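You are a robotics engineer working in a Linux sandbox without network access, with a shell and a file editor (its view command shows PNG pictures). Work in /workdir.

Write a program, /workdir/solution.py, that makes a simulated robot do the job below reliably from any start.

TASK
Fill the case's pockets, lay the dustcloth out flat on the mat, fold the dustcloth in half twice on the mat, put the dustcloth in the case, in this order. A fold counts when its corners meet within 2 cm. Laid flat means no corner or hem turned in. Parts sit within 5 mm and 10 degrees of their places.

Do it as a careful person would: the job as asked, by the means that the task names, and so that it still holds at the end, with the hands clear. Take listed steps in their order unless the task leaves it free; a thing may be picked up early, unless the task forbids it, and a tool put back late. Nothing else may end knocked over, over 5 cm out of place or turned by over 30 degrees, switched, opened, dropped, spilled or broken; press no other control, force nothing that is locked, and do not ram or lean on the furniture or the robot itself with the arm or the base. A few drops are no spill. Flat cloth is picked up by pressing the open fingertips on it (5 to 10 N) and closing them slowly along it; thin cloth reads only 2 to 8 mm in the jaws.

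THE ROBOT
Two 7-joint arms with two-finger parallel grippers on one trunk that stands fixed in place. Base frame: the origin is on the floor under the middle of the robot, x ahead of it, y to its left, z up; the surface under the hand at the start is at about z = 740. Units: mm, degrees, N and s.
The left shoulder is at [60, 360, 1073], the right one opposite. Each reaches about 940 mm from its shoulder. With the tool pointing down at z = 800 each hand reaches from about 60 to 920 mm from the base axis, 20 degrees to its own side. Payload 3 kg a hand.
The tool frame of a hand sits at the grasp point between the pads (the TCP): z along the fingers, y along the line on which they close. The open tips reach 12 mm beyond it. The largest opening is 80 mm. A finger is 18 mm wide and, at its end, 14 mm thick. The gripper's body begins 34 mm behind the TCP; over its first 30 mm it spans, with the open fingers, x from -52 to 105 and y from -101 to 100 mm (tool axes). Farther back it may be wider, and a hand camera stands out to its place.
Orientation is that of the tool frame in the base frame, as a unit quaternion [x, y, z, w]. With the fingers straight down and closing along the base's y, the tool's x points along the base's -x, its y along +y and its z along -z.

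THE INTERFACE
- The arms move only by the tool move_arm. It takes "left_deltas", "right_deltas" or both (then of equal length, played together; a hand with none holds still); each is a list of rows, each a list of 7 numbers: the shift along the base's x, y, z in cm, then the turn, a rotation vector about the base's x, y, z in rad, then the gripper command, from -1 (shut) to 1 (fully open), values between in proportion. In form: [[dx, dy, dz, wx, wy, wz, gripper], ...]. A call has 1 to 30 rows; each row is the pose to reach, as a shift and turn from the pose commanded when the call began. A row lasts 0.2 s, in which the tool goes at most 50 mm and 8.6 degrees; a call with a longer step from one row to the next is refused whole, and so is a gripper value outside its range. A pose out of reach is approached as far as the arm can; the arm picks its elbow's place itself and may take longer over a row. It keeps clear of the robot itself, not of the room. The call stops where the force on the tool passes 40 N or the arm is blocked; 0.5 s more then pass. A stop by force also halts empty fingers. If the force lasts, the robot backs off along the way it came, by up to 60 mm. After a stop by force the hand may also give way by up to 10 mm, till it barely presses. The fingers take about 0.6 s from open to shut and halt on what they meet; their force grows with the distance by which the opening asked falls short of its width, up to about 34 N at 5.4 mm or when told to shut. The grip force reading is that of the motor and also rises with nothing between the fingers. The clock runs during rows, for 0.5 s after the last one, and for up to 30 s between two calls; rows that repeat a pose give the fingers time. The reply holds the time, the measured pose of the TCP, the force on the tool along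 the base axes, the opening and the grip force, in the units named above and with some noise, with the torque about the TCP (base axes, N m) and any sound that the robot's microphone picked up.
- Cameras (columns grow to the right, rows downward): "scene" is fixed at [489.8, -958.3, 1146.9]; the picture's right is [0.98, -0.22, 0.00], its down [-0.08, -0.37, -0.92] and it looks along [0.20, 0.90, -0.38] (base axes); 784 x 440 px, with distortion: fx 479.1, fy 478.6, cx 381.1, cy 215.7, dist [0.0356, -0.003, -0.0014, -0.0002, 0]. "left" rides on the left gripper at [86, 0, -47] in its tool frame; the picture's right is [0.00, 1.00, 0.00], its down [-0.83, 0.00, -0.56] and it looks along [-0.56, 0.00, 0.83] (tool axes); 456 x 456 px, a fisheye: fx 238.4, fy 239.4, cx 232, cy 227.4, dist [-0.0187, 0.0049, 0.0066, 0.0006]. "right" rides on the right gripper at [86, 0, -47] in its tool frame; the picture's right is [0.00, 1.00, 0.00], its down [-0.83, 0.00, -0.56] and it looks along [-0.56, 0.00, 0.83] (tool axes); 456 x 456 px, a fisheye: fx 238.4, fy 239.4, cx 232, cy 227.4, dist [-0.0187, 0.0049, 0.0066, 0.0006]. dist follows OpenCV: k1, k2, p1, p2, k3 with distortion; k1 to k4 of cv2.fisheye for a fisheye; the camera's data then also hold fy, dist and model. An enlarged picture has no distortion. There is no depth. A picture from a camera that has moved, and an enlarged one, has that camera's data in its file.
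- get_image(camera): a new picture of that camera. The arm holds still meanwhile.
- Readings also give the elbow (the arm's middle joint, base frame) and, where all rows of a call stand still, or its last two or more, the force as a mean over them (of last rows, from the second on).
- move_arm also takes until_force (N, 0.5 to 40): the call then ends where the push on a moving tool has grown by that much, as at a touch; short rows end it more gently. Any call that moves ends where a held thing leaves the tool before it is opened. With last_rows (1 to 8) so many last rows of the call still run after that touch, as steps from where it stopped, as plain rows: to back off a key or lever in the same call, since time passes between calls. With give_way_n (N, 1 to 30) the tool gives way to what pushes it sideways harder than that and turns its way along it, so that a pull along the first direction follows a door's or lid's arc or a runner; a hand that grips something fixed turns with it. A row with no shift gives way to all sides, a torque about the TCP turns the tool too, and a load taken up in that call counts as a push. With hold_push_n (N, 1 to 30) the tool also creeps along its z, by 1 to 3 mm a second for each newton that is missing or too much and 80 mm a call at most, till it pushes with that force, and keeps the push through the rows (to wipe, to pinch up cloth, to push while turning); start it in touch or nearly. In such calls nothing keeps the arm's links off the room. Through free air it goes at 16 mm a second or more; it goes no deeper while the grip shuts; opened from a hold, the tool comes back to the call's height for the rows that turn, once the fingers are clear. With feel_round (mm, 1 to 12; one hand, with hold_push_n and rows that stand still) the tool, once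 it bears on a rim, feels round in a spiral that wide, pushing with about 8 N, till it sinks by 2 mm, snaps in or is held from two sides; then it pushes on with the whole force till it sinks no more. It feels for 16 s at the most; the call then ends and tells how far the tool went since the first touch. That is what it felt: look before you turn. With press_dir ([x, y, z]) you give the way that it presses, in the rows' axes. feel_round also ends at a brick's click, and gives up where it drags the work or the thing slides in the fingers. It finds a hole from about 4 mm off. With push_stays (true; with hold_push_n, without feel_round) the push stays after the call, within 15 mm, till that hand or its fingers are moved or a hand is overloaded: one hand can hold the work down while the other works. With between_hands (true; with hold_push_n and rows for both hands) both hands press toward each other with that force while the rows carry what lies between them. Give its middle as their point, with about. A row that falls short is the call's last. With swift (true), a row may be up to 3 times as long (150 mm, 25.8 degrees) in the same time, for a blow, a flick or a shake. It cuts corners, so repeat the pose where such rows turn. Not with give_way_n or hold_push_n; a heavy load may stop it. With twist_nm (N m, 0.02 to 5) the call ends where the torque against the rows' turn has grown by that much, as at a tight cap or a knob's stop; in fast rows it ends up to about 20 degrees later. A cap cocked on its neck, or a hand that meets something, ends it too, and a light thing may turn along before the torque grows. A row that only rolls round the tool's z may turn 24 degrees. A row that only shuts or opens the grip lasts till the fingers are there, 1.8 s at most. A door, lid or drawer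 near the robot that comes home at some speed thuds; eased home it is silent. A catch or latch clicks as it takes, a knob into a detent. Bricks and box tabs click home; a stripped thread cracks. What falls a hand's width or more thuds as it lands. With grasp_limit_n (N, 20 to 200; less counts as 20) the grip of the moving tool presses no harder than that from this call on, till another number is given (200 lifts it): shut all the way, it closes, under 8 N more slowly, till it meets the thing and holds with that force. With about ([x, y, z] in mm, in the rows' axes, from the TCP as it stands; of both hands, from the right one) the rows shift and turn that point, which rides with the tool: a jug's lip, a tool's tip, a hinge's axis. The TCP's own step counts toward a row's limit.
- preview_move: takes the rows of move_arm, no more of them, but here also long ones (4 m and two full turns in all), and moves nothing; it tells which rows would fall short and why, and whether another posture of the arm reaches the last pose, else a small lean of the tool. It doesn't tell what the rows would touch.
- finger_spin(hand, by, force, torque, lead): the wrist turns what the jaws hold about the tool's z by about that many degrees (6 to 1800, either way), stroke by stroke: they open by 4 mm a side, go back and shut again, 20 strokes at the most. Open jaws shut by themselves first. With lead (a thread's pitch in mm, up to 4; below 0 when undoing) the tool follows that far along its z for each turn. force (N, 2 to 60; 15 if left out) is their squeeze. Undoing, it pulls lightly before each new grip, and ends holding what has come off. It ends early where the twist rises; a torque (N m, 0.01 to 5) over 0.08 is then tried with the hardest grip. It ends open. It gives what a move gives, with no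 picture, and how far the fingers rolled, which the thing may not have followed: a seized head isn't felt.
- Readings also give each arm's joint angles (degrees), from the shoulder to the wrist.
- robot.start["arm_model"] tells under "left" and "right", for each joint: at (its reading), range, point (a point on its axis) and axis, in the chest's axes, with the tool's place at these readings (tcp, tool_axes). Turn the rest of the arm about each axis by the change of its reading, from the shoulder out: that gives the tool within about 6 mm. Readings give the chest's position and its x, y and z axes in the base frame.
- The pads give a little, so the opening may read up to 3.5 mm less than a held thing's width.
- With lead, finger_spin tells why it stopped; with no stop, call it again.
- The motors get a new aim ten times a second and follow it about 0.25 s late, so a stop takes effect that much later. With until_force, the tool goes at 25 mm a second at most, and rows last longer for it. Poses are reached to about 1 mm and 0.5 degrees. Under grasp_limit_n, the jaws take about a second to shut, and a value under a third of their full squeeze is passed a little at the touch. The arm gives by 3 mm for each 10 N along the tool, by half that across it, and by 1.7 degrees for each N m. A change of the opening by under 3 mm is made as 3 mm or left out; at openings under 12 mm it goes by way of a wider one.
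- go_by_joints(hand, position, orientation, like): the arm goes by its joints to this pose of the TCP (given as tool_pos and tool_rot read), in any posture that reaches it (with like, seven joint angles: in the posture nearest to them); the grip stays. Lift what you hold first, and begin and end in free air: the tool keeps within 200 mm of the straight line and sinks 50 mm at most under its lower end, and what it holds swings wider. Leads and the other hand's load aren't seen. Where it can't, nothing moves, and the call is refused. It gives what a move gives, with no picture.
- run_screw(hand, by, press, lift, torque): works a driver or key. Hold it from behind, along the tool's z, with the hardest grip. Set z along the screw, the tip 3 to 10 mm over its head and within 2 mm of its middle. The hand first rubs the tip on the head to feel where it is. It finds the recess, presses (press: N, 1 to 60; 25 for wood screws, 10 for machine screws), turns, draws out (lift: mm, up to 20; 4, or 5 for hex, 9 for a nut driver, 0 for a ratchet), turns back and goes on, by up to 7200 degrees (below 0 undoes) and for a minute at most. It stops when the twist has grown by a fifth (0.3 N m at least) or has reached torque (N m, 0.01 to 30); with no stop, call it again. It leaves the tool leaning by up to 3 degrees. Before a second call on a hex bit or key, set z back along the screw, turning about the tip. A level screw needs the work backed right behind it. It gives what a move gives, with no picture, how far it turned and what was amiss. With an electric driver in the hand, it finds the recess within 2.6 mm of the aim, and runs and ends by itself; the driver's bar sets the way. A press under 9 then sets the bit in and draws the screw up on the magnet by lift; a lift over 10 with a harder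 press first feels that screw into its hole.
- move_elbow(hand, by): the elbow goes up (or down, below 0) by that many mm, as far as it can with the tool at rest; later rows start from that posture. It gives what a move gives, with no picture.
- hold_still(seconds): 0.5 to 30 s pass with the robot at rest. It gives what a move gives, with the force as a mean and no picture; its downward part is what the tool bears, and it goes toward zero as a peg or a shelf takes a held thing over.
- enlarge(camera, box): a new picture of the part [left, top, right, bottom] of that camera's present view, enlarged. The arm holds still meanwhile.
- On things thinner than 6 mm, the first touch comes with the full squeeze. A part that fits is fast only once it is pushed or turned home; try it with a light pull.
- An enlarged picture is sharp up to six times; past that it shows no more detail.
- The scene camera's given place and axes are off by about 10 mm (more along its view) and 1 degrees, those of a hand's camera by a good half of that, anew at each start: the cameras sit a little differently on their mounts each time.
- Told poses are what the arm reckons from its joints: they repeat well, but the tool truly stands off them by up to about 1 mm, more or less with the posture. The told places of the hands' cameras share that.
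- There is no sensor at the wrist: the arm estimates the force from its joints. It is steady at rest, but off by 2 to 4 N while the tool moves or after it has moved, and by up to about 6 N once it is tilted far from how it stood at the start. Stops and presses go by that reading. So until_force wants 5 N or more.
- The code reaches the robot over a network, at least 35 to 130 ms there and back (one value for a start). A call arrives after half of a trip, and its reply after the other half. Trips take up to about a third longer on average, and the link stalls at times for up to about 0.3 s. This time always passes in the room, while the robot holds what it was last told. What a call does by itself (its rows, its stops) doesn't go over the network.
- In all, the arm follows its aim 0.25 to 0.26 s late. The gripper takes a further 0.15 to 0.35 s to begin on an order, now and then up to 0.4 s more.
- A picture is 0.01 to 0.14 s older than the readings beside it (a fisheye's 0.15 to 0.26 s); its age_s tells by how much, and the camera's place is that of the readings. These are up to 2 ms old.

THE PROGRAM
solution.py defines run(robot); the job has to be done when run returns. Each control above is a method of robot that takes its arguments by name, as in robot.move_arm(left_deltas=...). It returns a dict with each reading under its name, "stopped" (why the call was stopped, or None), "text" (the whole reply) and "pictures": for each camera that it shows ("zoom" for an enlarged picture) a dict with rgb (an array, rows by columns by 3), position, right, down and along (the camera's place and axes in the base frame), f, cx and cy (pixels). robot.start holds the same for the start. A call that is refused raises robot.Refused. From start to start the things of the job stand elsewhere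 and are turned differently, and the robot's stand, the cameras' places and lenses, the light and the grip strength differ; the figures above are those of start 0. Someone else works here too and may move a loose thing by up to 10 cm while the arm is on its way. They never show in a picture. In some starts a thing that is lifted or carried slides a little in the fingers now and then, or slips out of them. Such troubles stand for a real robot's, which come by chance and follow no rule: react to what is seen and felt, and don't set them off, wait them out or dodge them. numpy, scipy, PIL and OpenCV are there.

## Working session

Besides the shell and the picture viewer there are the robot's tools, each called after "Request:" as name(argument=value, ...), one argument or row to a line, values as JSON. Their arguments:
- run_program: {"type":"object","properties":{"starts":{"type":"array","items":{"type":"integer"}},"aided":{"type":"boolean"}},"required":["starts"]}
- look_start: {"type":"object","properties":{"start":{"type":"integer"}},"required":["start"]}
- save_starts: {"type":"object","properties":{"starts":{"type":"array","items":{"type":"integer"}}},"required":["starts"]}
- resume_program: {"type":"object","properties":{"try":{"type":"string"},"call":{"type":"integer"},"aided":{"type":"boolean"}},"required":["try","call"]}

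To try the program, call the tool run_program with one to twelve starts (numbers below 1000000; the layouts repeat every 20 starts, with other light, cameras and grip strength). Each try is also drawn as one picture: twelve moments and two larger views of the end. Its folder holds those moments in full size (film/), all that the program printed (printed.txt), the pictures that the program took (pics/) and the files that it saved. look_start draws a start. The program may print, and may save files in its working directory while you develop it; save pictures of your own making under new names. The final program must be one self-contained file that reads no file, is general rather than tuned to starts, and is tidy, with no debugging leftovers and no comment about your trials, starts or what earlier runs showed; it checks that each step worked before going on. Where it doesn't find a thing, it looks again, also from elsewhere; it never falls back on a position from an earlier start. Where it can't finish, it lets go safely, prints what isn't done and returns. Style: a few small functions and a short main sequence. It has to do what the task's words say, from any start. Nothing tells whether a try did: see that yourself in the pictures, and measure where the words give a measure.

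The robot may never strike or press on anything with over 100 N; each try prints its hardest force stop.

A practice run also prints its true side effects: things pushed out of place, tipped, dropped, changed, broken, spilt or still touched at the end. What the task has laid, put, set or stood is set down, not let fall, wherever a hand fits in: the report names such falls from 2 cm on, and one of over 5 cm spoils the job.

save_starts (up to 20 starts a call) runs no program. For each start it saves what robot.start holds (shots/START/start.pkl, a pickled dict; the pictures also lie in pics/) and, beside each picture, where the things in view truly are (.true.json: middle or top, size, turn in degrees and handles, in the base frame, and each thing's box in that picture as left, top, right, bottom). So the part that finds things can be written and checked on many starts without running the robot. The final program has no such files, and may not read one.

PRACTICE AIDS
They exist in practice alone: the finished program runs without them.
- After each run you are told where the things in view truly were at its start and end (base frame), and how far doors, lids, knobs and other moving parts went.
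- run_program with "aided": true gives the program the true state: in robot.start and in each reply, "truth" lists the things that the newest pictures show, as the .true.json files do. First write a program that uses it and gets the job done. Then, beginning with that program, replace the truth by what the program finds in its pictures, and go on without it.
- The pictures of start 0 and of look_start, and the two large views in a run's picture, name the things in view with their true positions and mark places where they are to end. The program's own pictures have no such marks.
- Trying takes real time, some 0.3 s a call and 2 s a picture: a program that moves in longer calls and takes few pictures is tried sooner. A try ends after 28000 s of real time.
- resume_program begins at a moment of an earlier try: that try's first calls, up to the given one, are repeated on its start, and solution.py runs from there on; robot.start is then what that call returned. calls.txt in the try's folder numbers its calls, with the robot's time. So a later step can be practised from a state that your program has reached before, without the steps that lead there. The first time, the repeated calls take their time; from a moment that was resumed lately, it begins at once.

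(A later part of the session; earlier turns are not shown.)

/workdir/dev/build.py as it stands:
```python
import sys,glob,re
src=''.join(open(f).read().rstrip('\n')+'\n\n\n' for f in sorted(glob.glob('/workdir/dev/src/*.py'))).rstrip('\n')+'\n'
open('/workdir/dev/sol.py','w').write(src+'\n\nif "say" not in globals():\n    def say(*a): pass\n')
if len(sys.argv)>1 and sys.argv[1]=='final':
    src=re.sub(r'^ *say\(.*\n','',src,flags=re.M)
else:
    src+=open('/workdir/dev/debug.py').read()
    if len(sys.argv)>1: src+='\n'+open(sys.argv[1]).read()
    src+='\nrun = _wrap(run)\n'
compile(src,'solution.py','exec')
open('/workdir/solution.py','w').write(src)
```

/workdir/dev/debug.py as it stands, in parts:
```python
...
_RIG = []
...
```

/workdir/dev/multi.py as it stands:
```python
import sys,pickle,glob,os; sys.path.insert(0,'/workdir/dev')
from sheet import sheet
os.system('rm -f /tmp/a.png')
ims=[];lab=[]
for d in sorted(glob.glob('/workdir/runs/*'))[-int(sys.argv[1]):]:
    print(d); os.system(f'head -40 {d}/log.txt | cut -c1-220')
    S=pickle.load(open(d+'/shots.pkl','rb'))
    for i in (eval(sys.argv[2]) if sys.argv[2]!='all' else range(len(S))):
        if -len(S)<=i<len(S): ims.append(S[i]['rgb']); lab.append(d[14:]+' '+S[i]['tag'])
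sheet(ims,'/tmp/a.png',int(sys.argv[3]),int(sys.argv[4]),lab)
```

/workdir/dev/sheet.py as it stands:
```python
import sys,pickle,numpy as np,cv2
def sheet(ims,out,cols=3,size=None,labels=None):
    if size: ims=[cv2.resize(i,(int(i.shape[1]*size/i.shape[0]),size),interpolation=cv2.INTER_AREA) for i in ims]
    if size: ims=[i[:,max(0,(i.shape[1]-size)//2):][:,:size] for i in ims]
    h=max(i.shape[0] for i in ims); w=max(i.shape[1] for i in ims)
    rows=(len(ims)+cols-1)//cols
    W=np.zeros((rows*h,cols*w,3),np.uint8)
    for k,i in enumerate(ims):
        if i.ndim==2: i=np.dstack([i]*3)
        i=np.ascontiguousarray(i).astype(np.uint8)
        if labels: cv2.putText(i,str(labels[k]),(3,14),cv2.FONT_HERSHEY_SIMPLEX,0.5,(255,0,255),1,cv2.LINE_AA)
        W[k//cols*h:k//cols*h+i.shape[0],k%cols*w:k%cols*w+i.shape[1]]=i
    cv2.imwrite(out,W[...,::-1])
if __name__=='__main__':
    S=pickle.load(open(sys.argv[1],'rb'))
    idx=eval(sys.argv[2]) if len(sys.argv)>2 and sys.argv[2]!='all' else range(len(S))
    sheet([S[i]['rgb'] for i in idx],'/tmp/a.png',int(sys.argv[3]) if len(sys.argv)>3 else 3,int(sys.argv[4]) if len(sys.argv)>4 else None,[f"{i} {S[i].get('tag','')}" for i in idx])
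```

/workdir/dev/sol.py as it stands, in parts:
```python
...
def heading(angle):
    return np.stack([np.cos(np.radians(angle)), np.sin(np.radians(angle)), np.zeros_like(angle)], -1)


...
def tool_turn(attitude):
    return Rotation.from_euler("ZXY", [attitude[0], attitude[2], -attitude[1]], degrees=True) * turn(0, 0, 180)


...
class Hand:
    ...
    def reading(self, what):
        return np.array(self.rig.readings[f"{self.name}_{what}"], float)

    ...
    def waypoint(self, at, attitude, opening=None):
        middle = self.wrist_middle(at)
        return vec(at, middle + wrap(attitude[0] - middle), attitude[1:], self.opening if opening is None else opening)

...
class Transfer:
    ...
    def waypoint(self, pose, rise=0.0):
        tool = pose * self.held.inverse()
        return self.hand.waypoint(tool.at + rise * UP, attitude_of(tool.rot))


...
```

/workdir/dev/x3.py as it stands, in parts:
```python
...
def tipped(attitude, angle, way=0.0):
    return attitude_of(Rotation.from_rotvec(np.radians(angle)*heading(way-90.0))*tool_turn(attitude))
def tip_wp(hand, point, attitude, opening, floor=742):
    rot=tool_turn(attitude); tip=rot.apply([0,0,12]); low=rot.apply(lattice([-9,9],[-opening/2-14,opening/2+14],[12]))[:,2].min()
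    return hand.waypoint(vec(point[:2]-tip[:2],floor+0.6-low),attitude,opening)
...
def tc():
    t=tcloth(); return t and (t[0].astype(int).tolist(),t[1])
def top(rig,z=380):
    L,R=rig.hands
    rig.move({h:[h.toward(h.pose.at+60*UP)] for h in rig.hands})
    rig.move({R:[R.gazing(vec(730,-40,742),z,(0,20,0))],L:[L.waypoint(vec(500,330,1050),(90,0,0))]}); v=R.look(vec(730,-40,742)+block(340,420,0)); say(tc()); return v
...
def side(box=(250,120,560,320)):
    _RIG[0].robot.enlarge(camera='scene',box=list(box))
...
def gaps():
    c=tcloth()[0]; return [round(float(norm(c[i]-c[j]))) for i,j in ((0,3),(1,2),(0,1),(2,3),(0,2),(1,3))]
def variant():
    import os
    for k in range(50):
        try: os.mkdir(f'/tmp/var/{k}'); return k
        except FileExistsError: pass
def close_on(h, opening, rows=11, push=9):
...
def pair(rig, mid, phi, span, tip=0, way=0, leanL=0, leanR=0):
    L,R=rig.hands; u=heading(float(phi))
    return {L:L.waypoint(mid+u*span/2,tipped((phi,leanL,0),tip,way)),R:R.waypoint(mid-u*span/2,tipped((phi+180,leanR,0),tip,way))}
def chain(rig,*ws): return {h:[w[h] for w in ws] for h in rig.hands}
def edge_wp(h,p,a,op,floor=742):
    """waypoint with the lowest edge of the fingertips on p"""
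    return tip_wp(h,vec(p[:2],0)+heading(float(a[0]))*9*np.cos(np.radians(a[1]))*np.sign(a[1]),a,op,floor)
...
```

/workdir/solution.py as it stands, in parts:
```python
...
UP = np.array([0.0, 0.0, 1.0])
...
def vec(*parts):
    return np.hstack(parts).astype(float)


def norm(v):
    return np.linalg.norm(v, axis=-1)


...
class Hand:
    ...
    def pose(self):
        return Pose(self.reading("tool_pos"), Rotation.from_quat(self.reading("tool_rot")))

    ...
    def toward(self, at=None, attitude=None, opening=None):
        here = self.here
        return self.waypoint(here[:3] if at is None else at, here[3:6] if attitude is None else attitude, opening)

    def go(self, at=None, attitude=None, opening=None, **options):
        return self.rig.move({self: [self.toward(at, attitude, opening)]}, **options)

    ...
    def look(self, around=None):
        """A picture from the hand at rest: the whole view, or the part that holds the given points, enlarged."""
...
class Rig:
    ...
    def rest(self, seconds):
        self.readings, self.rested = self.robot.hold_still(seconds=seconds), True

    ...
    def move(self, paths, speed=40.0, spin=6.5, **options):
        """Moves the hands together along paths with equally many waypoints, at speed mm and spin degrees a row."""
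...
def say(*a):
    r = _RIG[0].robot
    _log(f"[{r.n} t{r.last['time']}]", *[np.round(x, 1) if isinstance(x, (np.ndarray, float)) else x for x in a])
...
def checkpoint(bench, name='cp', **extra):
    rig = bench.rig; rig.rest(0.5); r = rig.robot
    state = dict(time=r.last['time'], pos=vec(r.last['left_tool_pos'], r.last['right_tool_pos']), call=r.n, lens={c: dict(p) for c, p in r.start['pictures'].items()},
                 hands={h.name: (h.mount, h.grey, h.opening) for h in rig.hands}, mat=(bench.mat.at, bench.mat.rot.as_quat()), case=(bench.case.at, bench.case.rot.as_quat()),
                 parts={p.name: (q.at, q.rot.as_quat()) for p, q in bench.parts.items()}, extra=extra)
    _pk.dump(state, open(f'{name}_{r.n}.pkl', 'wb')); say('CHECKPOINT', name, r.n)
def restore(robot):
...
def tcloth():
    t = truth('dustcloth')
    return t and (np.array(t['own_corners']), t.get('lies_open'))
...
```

Request:
resume_program(
  try="072_start4",
  call=557,
  aided=true,
)

```text
start 4: the program ran to its end; ended at 1012 s after 11 calls; force stops 0; side effects: none; picture: runs/073_start4/film.png
truly, at the start (base frame, mm): grease pot middle [625.0, 47.0, 763.0], turned 94.0 degrees; thread lock bottle middle [718.0, 119.0, 782.0], turned 86.0 degrees; tape roll middle [808.0, -160.0, 754.0], turned -58.0 degrees; wax stick middle [802.0, 55.0, 773.0], turned -166.0 degrees; bit box middle [664.0, -173.0, 756.0], turned 96.0 degrees; short screwdriver middle [761.0, -34.0, 756.0], turned -142.0 degrees; dustcloth middle [804.0, 258.0, 764.0], its own corners [[733.0, 298.0, 741.0], [778.0, 188.0, 740.0], [819.0, 167.0, 741.0], [877.0, 369.0, 743.0]], 24% lying open; mat top [745.0, -50.0, 742.0], turned -90.0 degrees; case top [676.0, -410.0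, 744.0], turned -90.0 degrees
truly, at the end (base frame, mm): grease pot middle [888.0, -325.0, 793.0], turned 45.0 degrees; thread lock bottle middle [894.0, -399.0, 812.0], turned 52.0 degrees; tape roll middle [814.0, -332.0, 784.0], turned -87.0 degrees; wax stick middle [814.0, -404.0, 803.0], turned 169.0 degrees; bit box middle [812.0, -482.0, 786.0], turned 90.0 degrees; short screwdriver middle [891.0, -480.0, 794.0], turned 135.0 degrees; dustcloth middle [668.0, -434.0, 747.0], its own corners [[594.0, -521.0, 749.0], [598.0, -518.0, 745.0], [601.0, -517.0, 745.0], [590.0, -495.0, 758.0]], 26% lying open; mat top [745.0, -50.0, 742.0], turned -90.0 degrees; case top [676.0, -410.0, 744.0], turned -90.0 degrees; blue kit case middle [750.0, -410.0, 763.0], turned -90.0 degrees
```

Request:
resume_program(
  try="062_start4",
  call=534,
  aided=true,
)

```text
start 4: the program ran to its end; ended at 964 s after 14 calls; force stops 0; side effects: none; picture: runs/074_start4/film.png
truly, at the start (base frame, mm): grease pot middle [625.0, 47.0, 763.0], turned 94.0 degrees; thread lock bottle middle [718.0, 119.0, 782.0], turned 86.0 degrees; tape roll middle [808.0, -160.0, 754.0], turned -58.0 degrees; wax stick middle [802.0, 55.0, 773.0], turned -166.0 degrees; bit box middle [664.0, -173.0, 756.0], turned 96.0 degrees; short screwdriver middle [761.0, -34.0, 756.0], turned -142.0 degrees; dustcloth middle [804.0, 258.0, 764.0], its own corners [[733.0, 298.0, 741.0], [778.0, 188.0, 740.0], [819.0, 167.0, 741.0], [877.0, 369.0, 743.0]], 24% lying open; mat top [745.0, -50.0, 742.0], turned -90.0 degrees; case top [676.0, -410.0, 744.0], turned -90.0 degrees
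truly, at the end (base frame, mm): grease pot middle [888.0, -325.0, 793.0], turned 45.0 degrees; thread lock bottle middle [894.0, -399.0, 812.0], turned 52.0 degrees; tape roll middle [814.0, -332.0, 784.0], turned -87.0 degrees; wax stick middle [814.0, -404.0, 803.0], turned 169.0 degrees; bit box middle [812.0, -482.0, 786.0], turned 90.0 degrees; short screwdriver middle [891.0, -480.0, 794.0], turned 135.0 degrees; dustcloth middle [683.0, -30.0, 747.0], its own corners [[772.0, -94.0, 743.0], [766.0, -98.0, 743.0], [767.0, -84.0, 743.0], [768.0, -80.0, 753.0]], 26% lying open; mat top [745.0, -50.0, 742.0], turned -90.0 degrees; case top [676.0, -410.0, 744.0], turned -90.0 degrees; leaflet middle [1067.0, -87.0, 873.0], turned -91.0 degrees; blue kit case middle [750.0, -410.0, 763.0], turned -90.0 degrees
```

```bash
cd /workdir; python3 dev/multi.py 2 "[-3,-2,-1]" 3 500 2>&1 | tail -40
```

```text
restored /workdir/runs/071_start4/cpx_550.pkl 122.366816444478
[550 t994.7] variant 0
[552 t995.9] ([[594, -497, 749], [598, -495, 745], [601, -494, 745], [591, -471, 758]], 0.27) [28, 3, 6, 28, 9, 28]
[557 t1006.4] stroke [ -0.4 -23.1  -0.3] ([[594, -521, 748], [598, -518, 745], [601, -517, 745], [597, -492, 766]], 0.26) [34, 3, 6, 33, 9, 33]
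[561 t1012.2] ([[594, -521, 749], [598, -518, 745], [601, -517, 745], [590, -495, 758]], 0.26) [28, 3, 6, 28, 9, 28]
real 21 cpu 1
restored /workdir/runs/062_start4/cpx_534.pkl 0.2645751311064467
[534 t945.3] variant 1
[536 t946.5] ([[770, -110, 743], [765, -98, 743], [767, -84, 743], [768, -82, 752]], 0.26) [29, 14, 13, 9, 26, 19]
   [text] 537 ['right handcan: row 14 (row 14: the arm is stretched; short by 6.0 mm and 2.0 degrees)']
[544 t959.2] stroke [ 0.5 18.2  1.8] ([[771, -92, 743], [765, -98, 742], [767, -83, 742], [768, -79, 751]], 0.25) [16, 15, 9, 10, 10, 21]
   [text] 546 ['right handm can: row 3 (row 3: the arm is stretched; short by 5.0 mm and 1.0 degrees)']
[548 t963.9] ([[772, -94, 743], [766, -98, 743], [767, -84, 743], [768, -80, 753]], 0.26) [18, 14, 7, 11, 11, 21]
real 20 cpu 1
/workdir/runs/073_start4
/workdir/runs/074_start4
```

View /tmp/a.png

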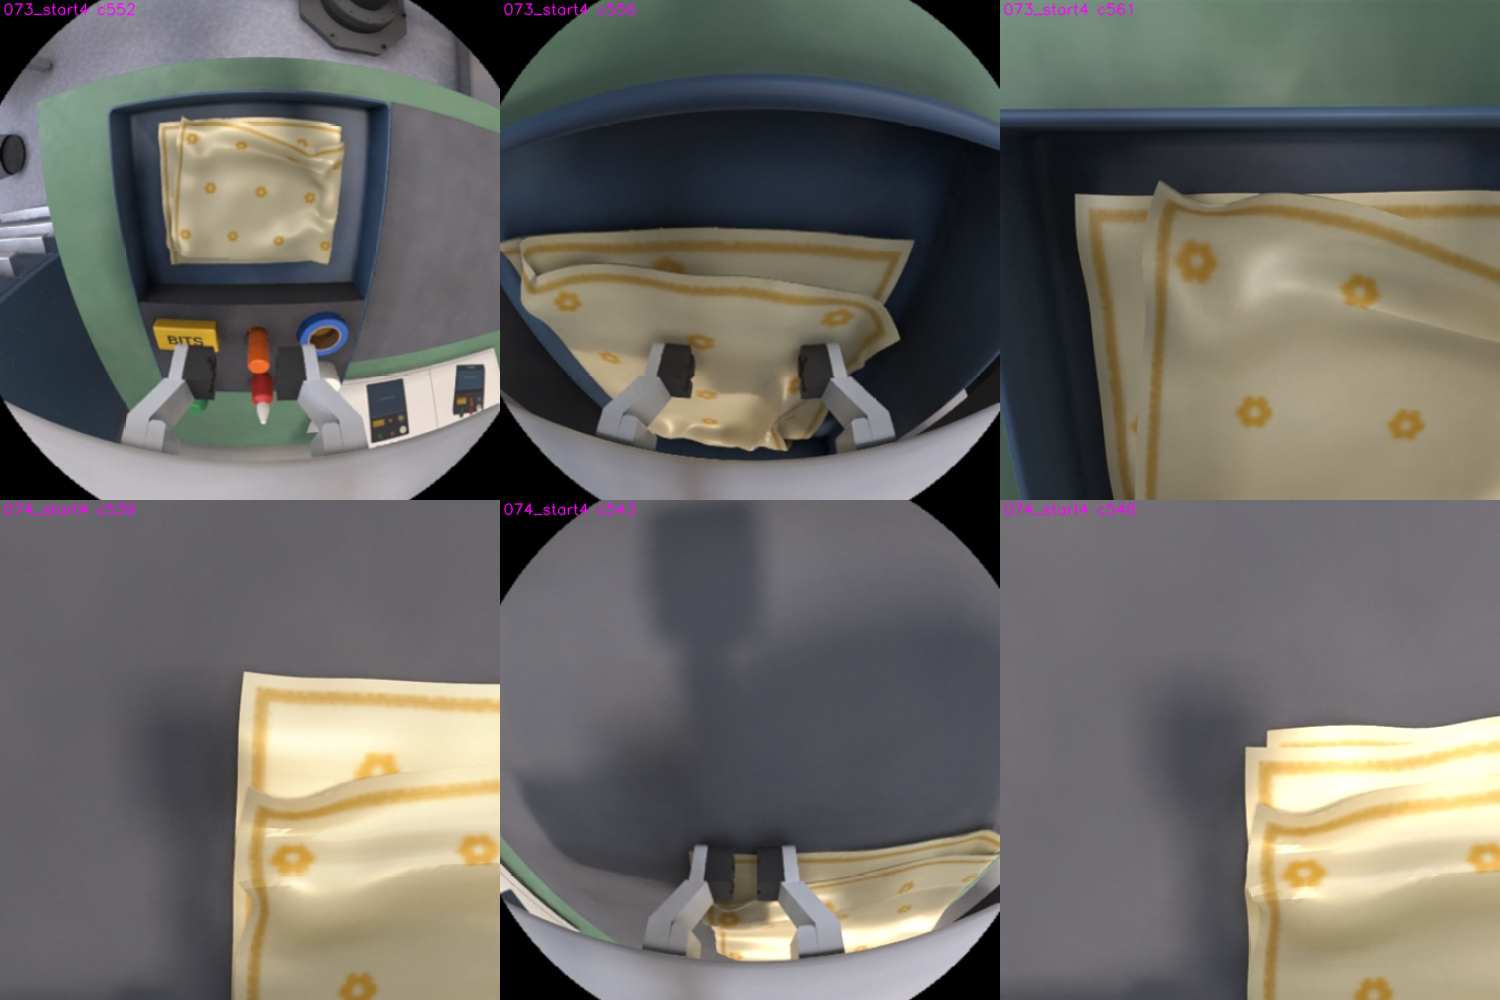

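```bash
cd /workdir
sed -n '/^def run/,$p' runs/052_start4/solution.py | head -30 | cut -c1-260
cat dev/xp.py > dev/x3.py; cat >> dev/x3.py <<'EOF'
def run(robot):
    bench=restore(robot); rig=bench.rig; L,R=rig.hands; v=variant(); say('variant',v)
    say(L.here,R.here,tc()); span=norm(L.pose.at-R.pose.at); y0=-50
    P=lambda x,z,tip: pair(rig,vec(x,y0,z),90,span,tip,180,0,0)
    rig.move(chain(rig,P(520,925,20),P(500,885,28)),speed=14,spin=4); rig.rest(0.5); say(tc(),gaps())
    rig.move(chain(rig,P(640,785,22),P(683,765,26)),speed=10,spin=3); say(tc(),gaps())
    rig.move({h:[h.toward(opening=20)]*2+[h.toward(h.pose.at+[25,0,15],opening=20),h.toward(h.pose.at+[25,40*h.side,80],opening=20)] for h in rig.hands},speed=10)
    top(rig); say(gaps()); checkpoint(bench,'cpx')
    c=tcloth()[0]; N=c.mean(0)
    w=tip_wp(R,vec(N[0]+12,N[1],0),(180,0,0),44,740.5)
    rig.move({R:[w+vec(0,0,60,0,0,0,0),w+vec(0,0,8,0,0,0,0)]}); R.go(w[:3],speed=1.5); R.look()
    close_on(R,44); R.look(); say(tc(),gaps())
    R.go(R.pose.at+50*UP,speed=10); R.look(); say(tc(),gaps())
EOF
python3 dev/build.py dev/x3.py; rm -rf /tmp/var; mkdir /tmp/var
```

```text
def run(robot):
    bench=restore(robot); rig=bench.rig; L,R=rig.hands
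    span=norm(L.pose.at-R.pose.at); C=vec(735,-30,0); n=heading(135.)
    P=lambda s,z,tip,way=-20: pair(rig,C+n*s+z*UP,45,span,tip,way,0,6)
    rig.move(chain(rig,pair(rig,vec(770,-40,930),68,span,15,0,0,6),P(-70,925,30,0)),speed=15,spin=3); side((250,100,500,350)); say(tc(),gaps())
    rig.move(chain(rig,P(-70,905,30,0),P(-55,880,28),P(40,785,22,-45),P(80,765,26,-45)),speed=12,spin=3); side((250,100,500,350))
    rig.move({h:[h.toward(opening=20)]*2+[h.toward(h.pose.at+25*n+[0,0,15],opening=20),h.toward(h.pose.at+25*n+[0,0,80],opening=20)] for h in rig.hands},speed=10)
    top(rig); say(gaps()); checkpoint(bench,'cpx')

run = _wrap(run)
```

Request:
resume_program(
  try="037_start4",
  call=496,
  aided=true,
)

```text
start 4: the program ran to its end; ended at 904 s after 20 calls; force stops 3, the hardest at 40 N; side effects: dust cloth is still touched; picture: runs/075_start4/film.png
truly, at the start (base frame, mm): grease pot middle [625.0, 47.0, 763.0], turned 94.0 degrees; thread lock bottle middle [718.0, 119.0, 782.0], turned 86.0 degrees; tape roll middle [808.0, -160.0, 754.0], turned -58.0 degrees; wax stick middle [802.0, 55.0, 773.0], turned -166.0 degrees; bit box middle [664.0, -173.0, 756.0], turned 96.0 degrees; short screwdriver middle [761.0, -34.0, 756.0], turned -142.0 degrees; dustcloth middle [804.0, 258.0, 764.0], its own corners [[733.0, 298.0, 741.0], [778.0, 188.0, 740.0], [819.0, 167.0, 741.0], [877.0, 369.0, 743.0]], 24% lying open; mat top [745.0, -50.0, 742.0], turned -90.0 degrees; case top [676.0, -410.0, 744.0], turned -90.0 degrees
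truly, at the end (base frame, mm): grease pot middle [888.0, -325.0, 793.0], turned 45.0 degrees; thread lock bottle middle [894.0, -399.0, 812.0], turned 52.0 degrees; tape roll middle [814.0, -332.0, 784.0], turned -87.0 degrees; wax stick middle [814.0, -404.0, 803.0], turned 169.0 degrees; bit box middle [812.0, -482.0, 786.0], turned 90.0 degrees; short screwdriver middle [891.0, -480.0, 794.0], turned 135.0 degrees; dustcloth middle [607.0, -48.0, 753.0], its own corners [[520.0, 88.0, 741.0], [511.0, -170.0, 735.0], [547.0, -220.0, 741.0], [552.0, 127.0, 747.0]], 49% lying open; mat top [745.0, -50.0, 742.0], turned -90.0 degrees; case top [676.0, -410.0, 744.0], turned -90.0 degrees
truly, parts that move: bottom left fixings cabinet drawer slides from 0 (shut) to 125 (open) mm: 0 at the start, 0 to 0 on the way, 0 at the end
```

```bash
cd /workdir; python3 dev/multi.py 1 all 4 480 2>&1 | tail -40
```

```text
restored /workdir/runs/037_start4/cpx_496.pkl 0.2645751311064655
[496 t860.7] variant 0
[496 t860.7] [789.8 133.6 914.4  90.   -0.   -0.3   0. ] [ 790.6 -203.3  915.4  -90.     0.2    0.1    0. ] ([[788, 145, 773], [786, -203, 770], [796, -205, 772], [799, 141, 774]], 0.07)
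[498 t867.3] ([[487, 130, 746], [482, -222, 746], [495, -220, 743], [497, 126, 746]], 0.09) [11, 13, 352, 346, 350, 348]
[499 t872.5] ([[554, 132, 746], [548, -220, 745], [547, -220, 741], [551, 130, 746]], 0.49) [4, 4, 352, 350, 352, 350]
[504 t884.0] ([[556, 131, 747], [547, -221, 745], [546, -221, 741], [552, 129, 746]], 0.51)
[504 t884.0] [5, 4, 352, 350, 352, 350]
[505 t885.1] CHECKPOINT cpx 505
[511 t900.3] closed right z 756.2 dt 5.8 WIDTH 2.0 2.0
[513 t901.4] ([[537, 108, 741], [530, -199, 745], [547, -221, 741], [552, 127, 747]], 0.5) [25, 28, 307, 348, 329, 327]
[516 t904.1] ([[520, 88, 741], [511, -170, 735], [547, -220, 741], [552, 127, 747]], 0.49) [51, 62, 258, 347, 309, 300]
real 61 cpu 2
/workdir/runs/075_start4
```

View /tmp/a.png

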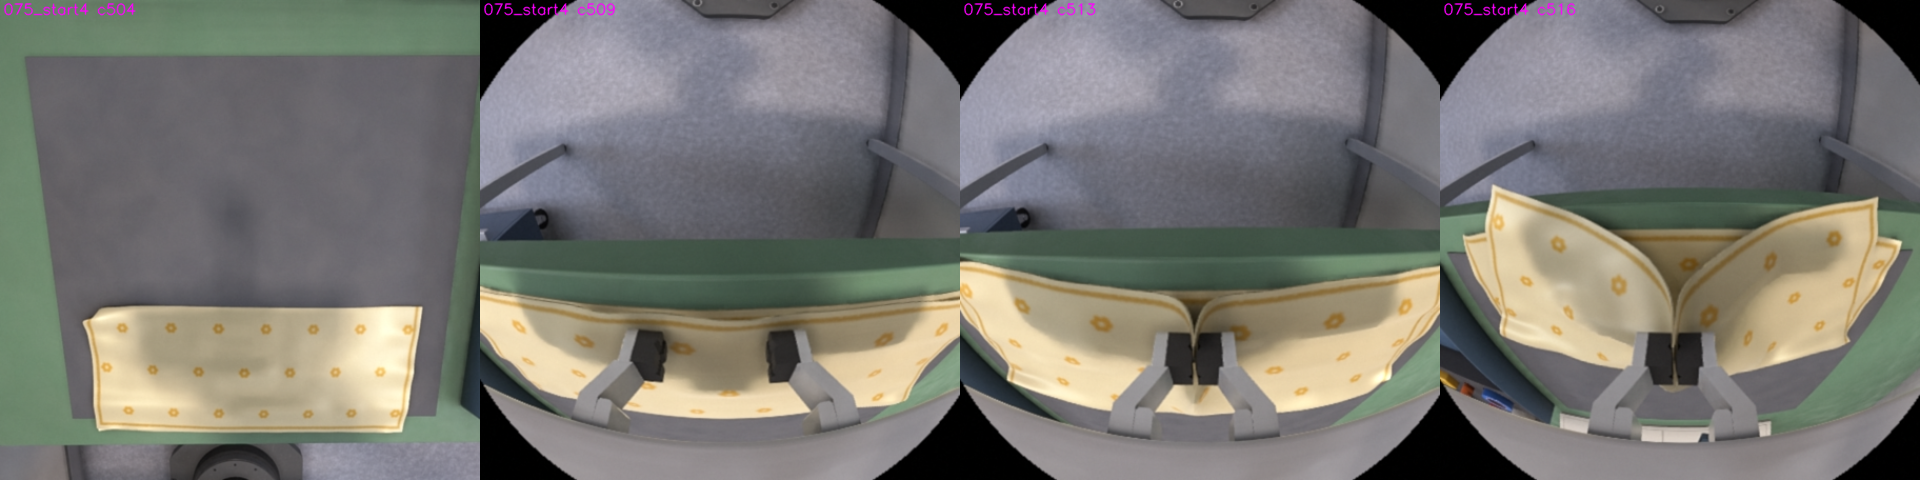

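```bash
cd /workdir
cat dev/xp.py > dev/x3.py; cat >> dev/x3.py <<'EOF'
def run(robot):
    bench=restore(robot); rig=bench.rig; L,R=rig.hands; v=variant(); say('variant',v,bench.mat.at,bench.mat.yaw)
    c=tcloth()[0]; N=c.mean(0)
    w=tip_wp(R,vec(549,N[1],0),(180,0,0),44,740.5)
    rig.move({R:[w+vec(0,0,60,0,0,0,0),w+vec(0,0,8,0,0,0,0)]}); R.go(w[:3],speed=1.5); R.look()
    close_on(R,44); R.look(); say(tc(),gaps())
    R.go(R.pose.at+50*UP,speed=10); R.look(); say(tc(),gaps())
EOF
python3 dev/build.py dev/x3.py; rm -rf /tmp/var; mkdir /tmp/var
```

```text
(no output)
```

Request:
resume_program(
  try="075_start4",
  call=505,
  aided=true,
)

```text
start 4: the program ran to its end; ended at 909 s after 11 calls; force stops 0; side effects: dust cloth is still touched; picture: runs/076_start4/film.png
truly, at the start (base frame, mm): grease pot middle [625.0, 47.0, 763.0], turned 94.0 degrees; thread lock bottle middle [718.0, 119.0, 782.0], turned 86.0 degrees; tape roll middle [808.0, -160.0, 754.0], turned -58.0 degrees; wax stick middle [802.0, 55.0, 773.0], turned -166.0 degrees; bit box middle [664.0, -173.0, 756.0], turned 96.0 degrees; short screwdriver middle [761.0, -34.0, 756.0], turned -142.0 degrees; dustcloth middle [804.0, 258.0, 764.0], its own corners [[733.0, 298.0, 741.0], [778.0, 188.0, 740.0], [819.0, 167.0, 741.0], [877.0, 369.0, 743.0]], 24% lying open; mat top [745.0, -50.0, 742.0], turned -90.0 degrees; case top [676.0, -410.0, 744.0], turned -90.0 degrees
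truly, at the end (base frame, mm): grease pot middle [888.0, -325.0, 793.0], turned 45.0 degrees; thread lock bottle middle [894.0, -399.0, 812.0], turned 52.0 degrees; tape roll middle [814.0, -332.0, 784.0], turned -87.0 degrees; wax stick middle [814.0, -404.0, 803.0], turned 169.0 degrees; bit box middle [812.0, -482.0, 786.0], turned 90.0 degrees; short screwdriver middle [891.0, -480.0, 794.0], turned 135.0 degrees; dustcloth middle [606.0, -48.0, 751.0], its own corners [[519.0, 93.0, 741.0], [517.0, -181.0, 741.0], [540.0, -213.0, 741.0], [547.0, 123.0, 747.0]], 48% lying open; mat top [745.0, -50.0, 742.0], turned -90.0 degrees; case top [676.0, -410.0, 744.0], turned -90.0 degrees
```

```bash
cd /workdir; python3 dev/multi.py 1 all 3 480 2>&1 | tail -40
```

```text
restored /workdir/runs/075_start4/cpx_505.pkl 0.43588989435396597
[505 t885.1] variant 0 [751. -56. 742.] 0.0
[511 t905.6] closed right z 754.2 dt 11.0 WIDTH 2.0 2.0
[513 t906.7] ([[536, 111, 742], [534, -203, 745], [540, -213, 741], [547, 123, 746]], 0.48) [17, 12, 314, 336, 324, 326]
[516 t909.4] ([[519, 93, 741], [517, -181, 741], [540, -213, 741], [547, 123, 747]], 0.48) [41, 39, 274, 336, 307, 306]
real 41 cpu 1
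/workdir/runs/076_start4
```

View /tmp/a.png

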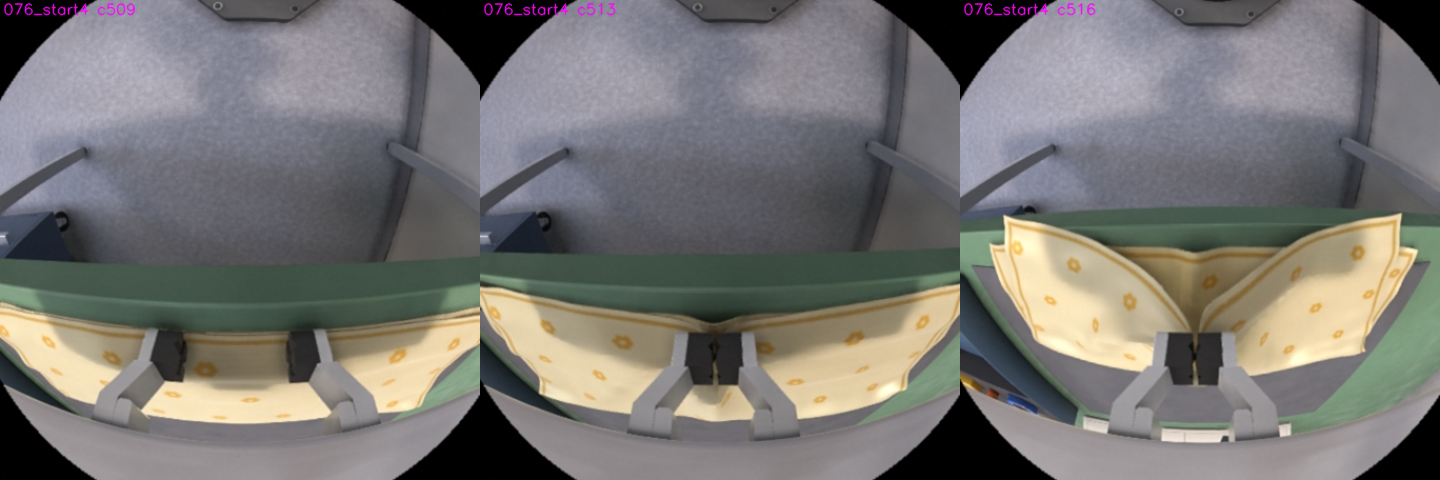

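```bash
cd /workdir
cat >> dev/xp.py <<'EOF'
def hook_wp(h,q,tilt,opening,way=0.0):
    a=tipped((way+90*h.side,0,0),tilt,way); rot=tool_turn(a); u=heading(way)*np.cos(np.radians(tilt))+UP*np.sin(np.radians(tilt))
    return h.waypoint(q-rot.apply([0,0,12])+u*opening/2,a,opening)
def preview(paths):
    rig=_RIG[0]; d={}
    for h,pts in paths.items():
        pose=h.pose; d[h.name+'_deltas']=[vec((p[:3]-pose.at)/10,(tool_turn(p[3:6])*pose.rot.inv()).as_rotvec(),np.clip(2*p[6]/80-1,-1,1)).tolist() for p in pts]
    return rig.robot._r.preview_move(**d)['text']
EOF
cat dev/xp.py > dev/x3.py; cat >> dev/x3.py <<'EOF'
def run(robot):
    bench=restore(robot); rig=bench.rig; L,R=rig.hands; v=variant(); say('variant',v)
    span=norm(L.pose.at-R.pose.at); y0=-50
    P=lambda x,z,tip: pair(rig,vec(x,y0,z),90,span,tip,180,0,0)
    rig.move(chain(rig,P(520,925,20),P(490,880,28)),speed=14,spin=4); rig.rest(0.5); say(tc(),gaps())
    rig.move(chain(rig,P(600,785,22),P(643,765,26)),speed=10,spin=3); say(tc(),gaps())
    rig.move({h:[h.toward(opening=20)]*2+[h.toward(h.pose.at+[25,0,15],opening=20),h.toward(h.pose.at+[25,40*h.side,80],opening=20)] for h in rig.hands},speed=10)
    top(rig); say(gaps()); side((150,150,450,350)); checkpoint(bench,'cpx')
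    c=tcloth()[0]; y=c[:,1].mean()
    H=lambda x,z,op=70,t=55: hook_wp(L,vec(x,y,z),t,op)
    rig.move({L:[H(470,850),H(480,740)]},speed=30); L.look()
    rig.move({L:[H(485,708),H(515,708)]},speed=15); L.look()
    rig.move({L:[H(540,708)]},speed=1.5,until_force=6); q=L.pose([0,0,12])-35*vec(np.cos(np.radians(55)),0,np.sin(np.radians(55))); say('edge',q,L.reading('contact_force'),tc()); L.look(); side((150,150,450,350))
    x=q[0]-3
    rig.move({L:[H(x,708),H(x,744)]},speed=5); L.look()
    rig.move({L:[H(x,744,o) for o in (60,50,40,30,20,10,0,0,0)]}); say('width',L.reading('width'),tc(),gaps()); L.look(); side((150,150,450,350))
    checkpoint(bench,'cpx',y=y)
    for lean in (0,-9,-18):
        w=edge_wp(R,vec(640,y,0),(0,lean,0),44); say(lean,preview({R:[w+vec(0,0,60,0,0,0,0),w]})[:300])
EOF
python3 dev/build.py dev/x3.py; rm -rf /tmp/var; mkdir /tmp/var
```

```text
(no output)
```

Request:
resume_program(
  try="037_start4",
  call=496,
  aided=true,
)

```text
start 4: the program crashed; ended at 899 s after 21 calls; force stops 1, the hardest at 49 N; side effects: none; picture: runs/077_start4/film.png
truly, at the start (base frame, mm): grease pot middle [625.0, 47.0, 763.0], turned 94.0 degrees; thread lock bottle middle [718.0, 119.0, 782.0], turned 86.0 degrees; tape roll middle [808.0, -160.0, 754.0], turned -58.0 degrees; wax stick middle [802.0, 55.0, 773.0], turned -166.0 degrees; bit box middle [664.0, -173.0, 756.0], turned 96.0 degrees; short screwdriver middle [761.0, -34.0, 756.0], turned -142.0 degrees; dustcloth middle [804.0, 258.0, 764.0], its own corners [[733.0, 298.0, 741.0], [778.0, 188.0, 740.0], [819.0, 167.0, 741.0], [877.0, 369.0, 743.0]], 24% lying open; mat top [745.0, -50.0, 742.0], turned -90.0 degrees; case top [676.0, -410.0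, 744.0], turned -90.0 degrees
truly, at the end (base frame, mm): grease pot middle [888.0, -325.0, 793.0], turned 45.0 degrees; thread lock bottle middle [894.0, -399.0, 812.0], turned 52.0 degrees; tape roll middle [814.0, -332.0, 784.0], turned -87.0 degrees; wax stick middle [814.0, -404.0, 803.0], turned 169.0 degrees; bit box middle [812.0, -482.0, 786.0], turned 90.0 degrees; short screwdriver middle [891.0, -480.0, 794.0], turned 135.0 degrees; dustcloth middle [577.0, -49.0, 741.0], its own corners [[515.0, 131.0, 741.0], [509.0, -221.0, 729.0], [515.0, -221.0, 722.0], [522.0, 127.0, 726.0]], 49% lying open; mat top [745.0, -50.0, 742.0], turned -90.0 degrees; case top [676.0, -410.0, 744.0], turned -90.0 degrees; leaflet middle [1067.0, -87.0, 873.0], turned -91.0 degrees
Traceback (most recent call last):
  File "solution.py", line 925, in run
    try: fn(rec)
         ~~^^^^^
  File "solution.py", line 1148, in run
    rig.move({L:[H(x,708),H(x,744)]},speed=5); L.look()
    ~~~~~~~~^^^^^^^^^^^^^^^^^^^^^^^^^^^^^^^^^
  File "solution.py", line 344, in move
    if not self.play(dict(zip(paths, chunk.swapaxes(0, 1))), **options):
           ~~~~~~~~~^^^^^^^^^^^^^^^^^^^^^^^^^^^^^^^^^^^^^^^^^^^^^^^^^^^
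  File "solution.py", line 331, in play
    raise Mishap(stop)
<run_path>.Mishap: stopped in row 7 (left hand): the force on the tool passed its limit at 49 N (the readings are from after the stop); the commanded pose is now the measured one
```

```bash
cd /workdir; python3 dev/multi.py 1 all 3 520 2>&1 | tail -40
```

```text
restored /workdir/runs/037_start4/cpx_496.pkl 0.2645751311064655
[496 t860.7] variant 0
[498 t867.2] ([[477, 129, 741], [473, -222, 741], [486, -220, 738], [487, 126, 741]], 0.07) [10, 13, 351, 346, 349, 348]
[499 t871.8] ([[514, 132, 740], [507, -219, 733], [511, -220, 725], [522, 128, 726]], 0.47) [17, 9, 351, 348, 352, 347]
[504 t882.7] ([[515, 131, 741], [509, -221, 729], [515, -221, 722], [522, 127, 726]], 0.49)
[504 t882.7] [17, 9, 352, 348, 353, 348]
[506 t883.9] CHECKPOINT cpx 506
[513 t896.1] edge [539.5 -46.3 707. ] [-1.5 -2.4  0.8] ([[515, 131, 741], [509, -221, 729], [515, -221, 722], [522, 127, 726]], 0.49)
   [stop] 517 stopped in row 7 (left hand): the force on the tool passed its limit a [-0.9, -1.7, 0.1] [2.5, -2.8, -0.2]
real 41 cpu 1
/workdir/runs/077_start4
```

View /tmp/a.png

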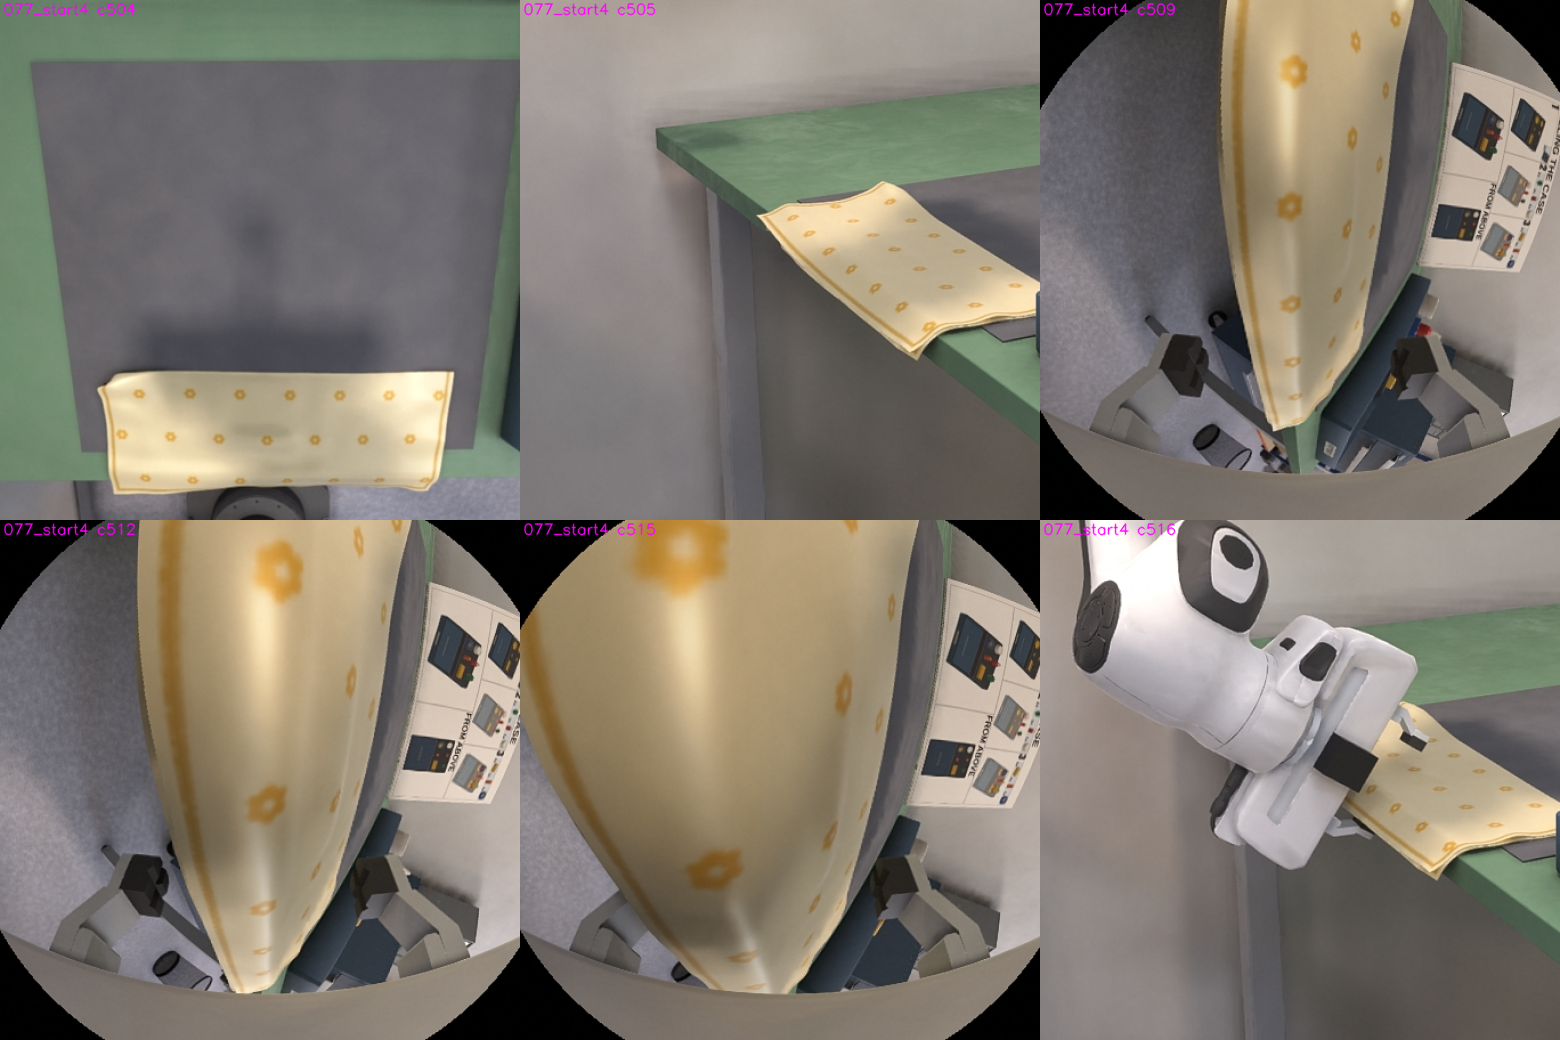

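```bash
cd /workdir; cat dev/xp.py > dev/x3.py; cat >> dev/x3.py <<'EOF'
def run(robot):
    bench=restore(robot); rig=bench.rig; L,R=rig.hands; v=variant(); say('variant',v)
    c=tcloth()[0]; y=c[:,1].mean()
    H=lambda x,z,op=70,t=55: hook_wp(L,vec(x,y,z),t,op)
    rig.move({L:[H(470,850),H(480,740)]},speed=30)
    rig.move({L:[H(485,708),H(521,708),H(521,726)]},speed=10); L.look()
    rig.move({L:[H(540,726)]},speed=1.5,until_force=6); q=L.pose([0,0,12])-35*vec(np.cos(np.radians(55)),0,np.sin(np.radians(55))); say('edge',q,L.reading('contact_force'),tc()); L.look()
    x=q[0]-4
    rig.move({L:[H(x,726),H(x,744)]},speed=5); L.look()
    rig.move({L:[H(x,744,o) for o in (60,50,40,30,20,10,0,0,0)]}); say('width',L.reading('width'),tc(),gaps()); L.look(); side((150,150,450,350))
    checkpoint(bench,'cpx',y=y)
    for lean in (0,-9,-18):
        w=edge_wp(R,vec(640,y,0),(0,lean,0),44); say(lean,preview({R:[w+vec(0,0,60,0,0,0,0),w]})[:300])
EOF
python3 dev/build.py dev/x3.py; rm -rf /tmp/var; mkdir /tmp/var
```

```text
(no output)
```

Request:
resume_program(
  try="077_start4",
  call=506,
  aided=true,
)

```text
start 4: the program ran to its end; ended at 904 s after 18 calls; force stops 0; side effects: dust cloth is still touched; picture: runs/078_start4/film.png
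truly, at the start (base frame, mm): grease pot middle [625.0, 47.0, 763.0], turned 94.0 degrees; thread lock bottle middle [718.0, 119.0, 782.0], turned 86.0 degrees; tape roll middle [808.0, -160.0, 754.0], turned -58.0 degrees; wax stick middle [802.0, 55.0, 773.0], turned -166.0 degrees; bit box middle [664.0, -173.0, 756.0], turned 96.0 degrees; short screwdriver middle [761.0, -34.0, 756.0], turned -142.0 degrees; dustcloth middle [804.0, 258.0, 764.0], its own corners [[733.0, 298.0, 741.0], [778.0, 188.0, 740.0], [819.0, 167.0, 741.0], [877.0, 369.0, 743.0]], 24% lying open; mat top [745.0, -50.0, 742.0], turned -90.0 degrees; case top [676.0, -410.0, 744.0], turned -90.0 degrees
truly, at the end (base frame, mm): grease pot middle [888.0, -325.0, 793.0], turned 45.0 degrees; thread lock bottle middle [894.0, -399.0, 812.0], turned 52.0 degrees; tape roll middle [814.0, -332.0, 784.0], turned -87.0 degrees; wax stick middle [814.0, -404.0, 803.0], turned 169.0 degrees; bit box middle [812.0, -482.0, 786.0], turned 90.0 degrees; short screwdriver middle [891.0, -480.0, 794.0], turned 135.0 degrees; dustcloth middle [578.0, -49.0, 743.0], its own corners [[514.0, 128.0, 741.0], [507.0, -218.0, 731.0], [512.0, -220.0, 724.0], [518.0, 125.0, 727.0]], 49% lying open; mat top [745.0, -50.0, 742.0], turned -90.0 degrees; case top [676.0, -410.0, 744.0], turned -90.0 degrees; leaflet middle [1067.0, -87.0, 873.0], turned -91.0 degrees
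```

```bash
cd /workdir; python3 dev/multi.py 1 all 3 520 2>&1 | tail -40
```

```text
restored /workdir/runs/077_start4/cpx_506.pkl 0.31622776601677505
[506 t883.9] variant 0
[511 t894.8] edge [529.8 -45.8 726.6] [-0.6 -1.4 -0.2] ([[514, 129, 740], [509, -219, 729], [514, -220, 722], [521, 126, 726]], 0.47)
[517 t901.0] width 2.3 ([[514, 128, 741], [507, -218, 731], [512, -220, 724], [518, 125, 727]], 0.49) [15, 9, 346, 345, 348, 343]
[521 t903.3] CHECKPOINT cpx 521
[521 t903.3] 0 every row is in reach
[521 t903.3] -9 every row is in reach
[521 t903.3] -18 every row is in reach
real 32 cpu 1
/workdir/runs/078_start4
```

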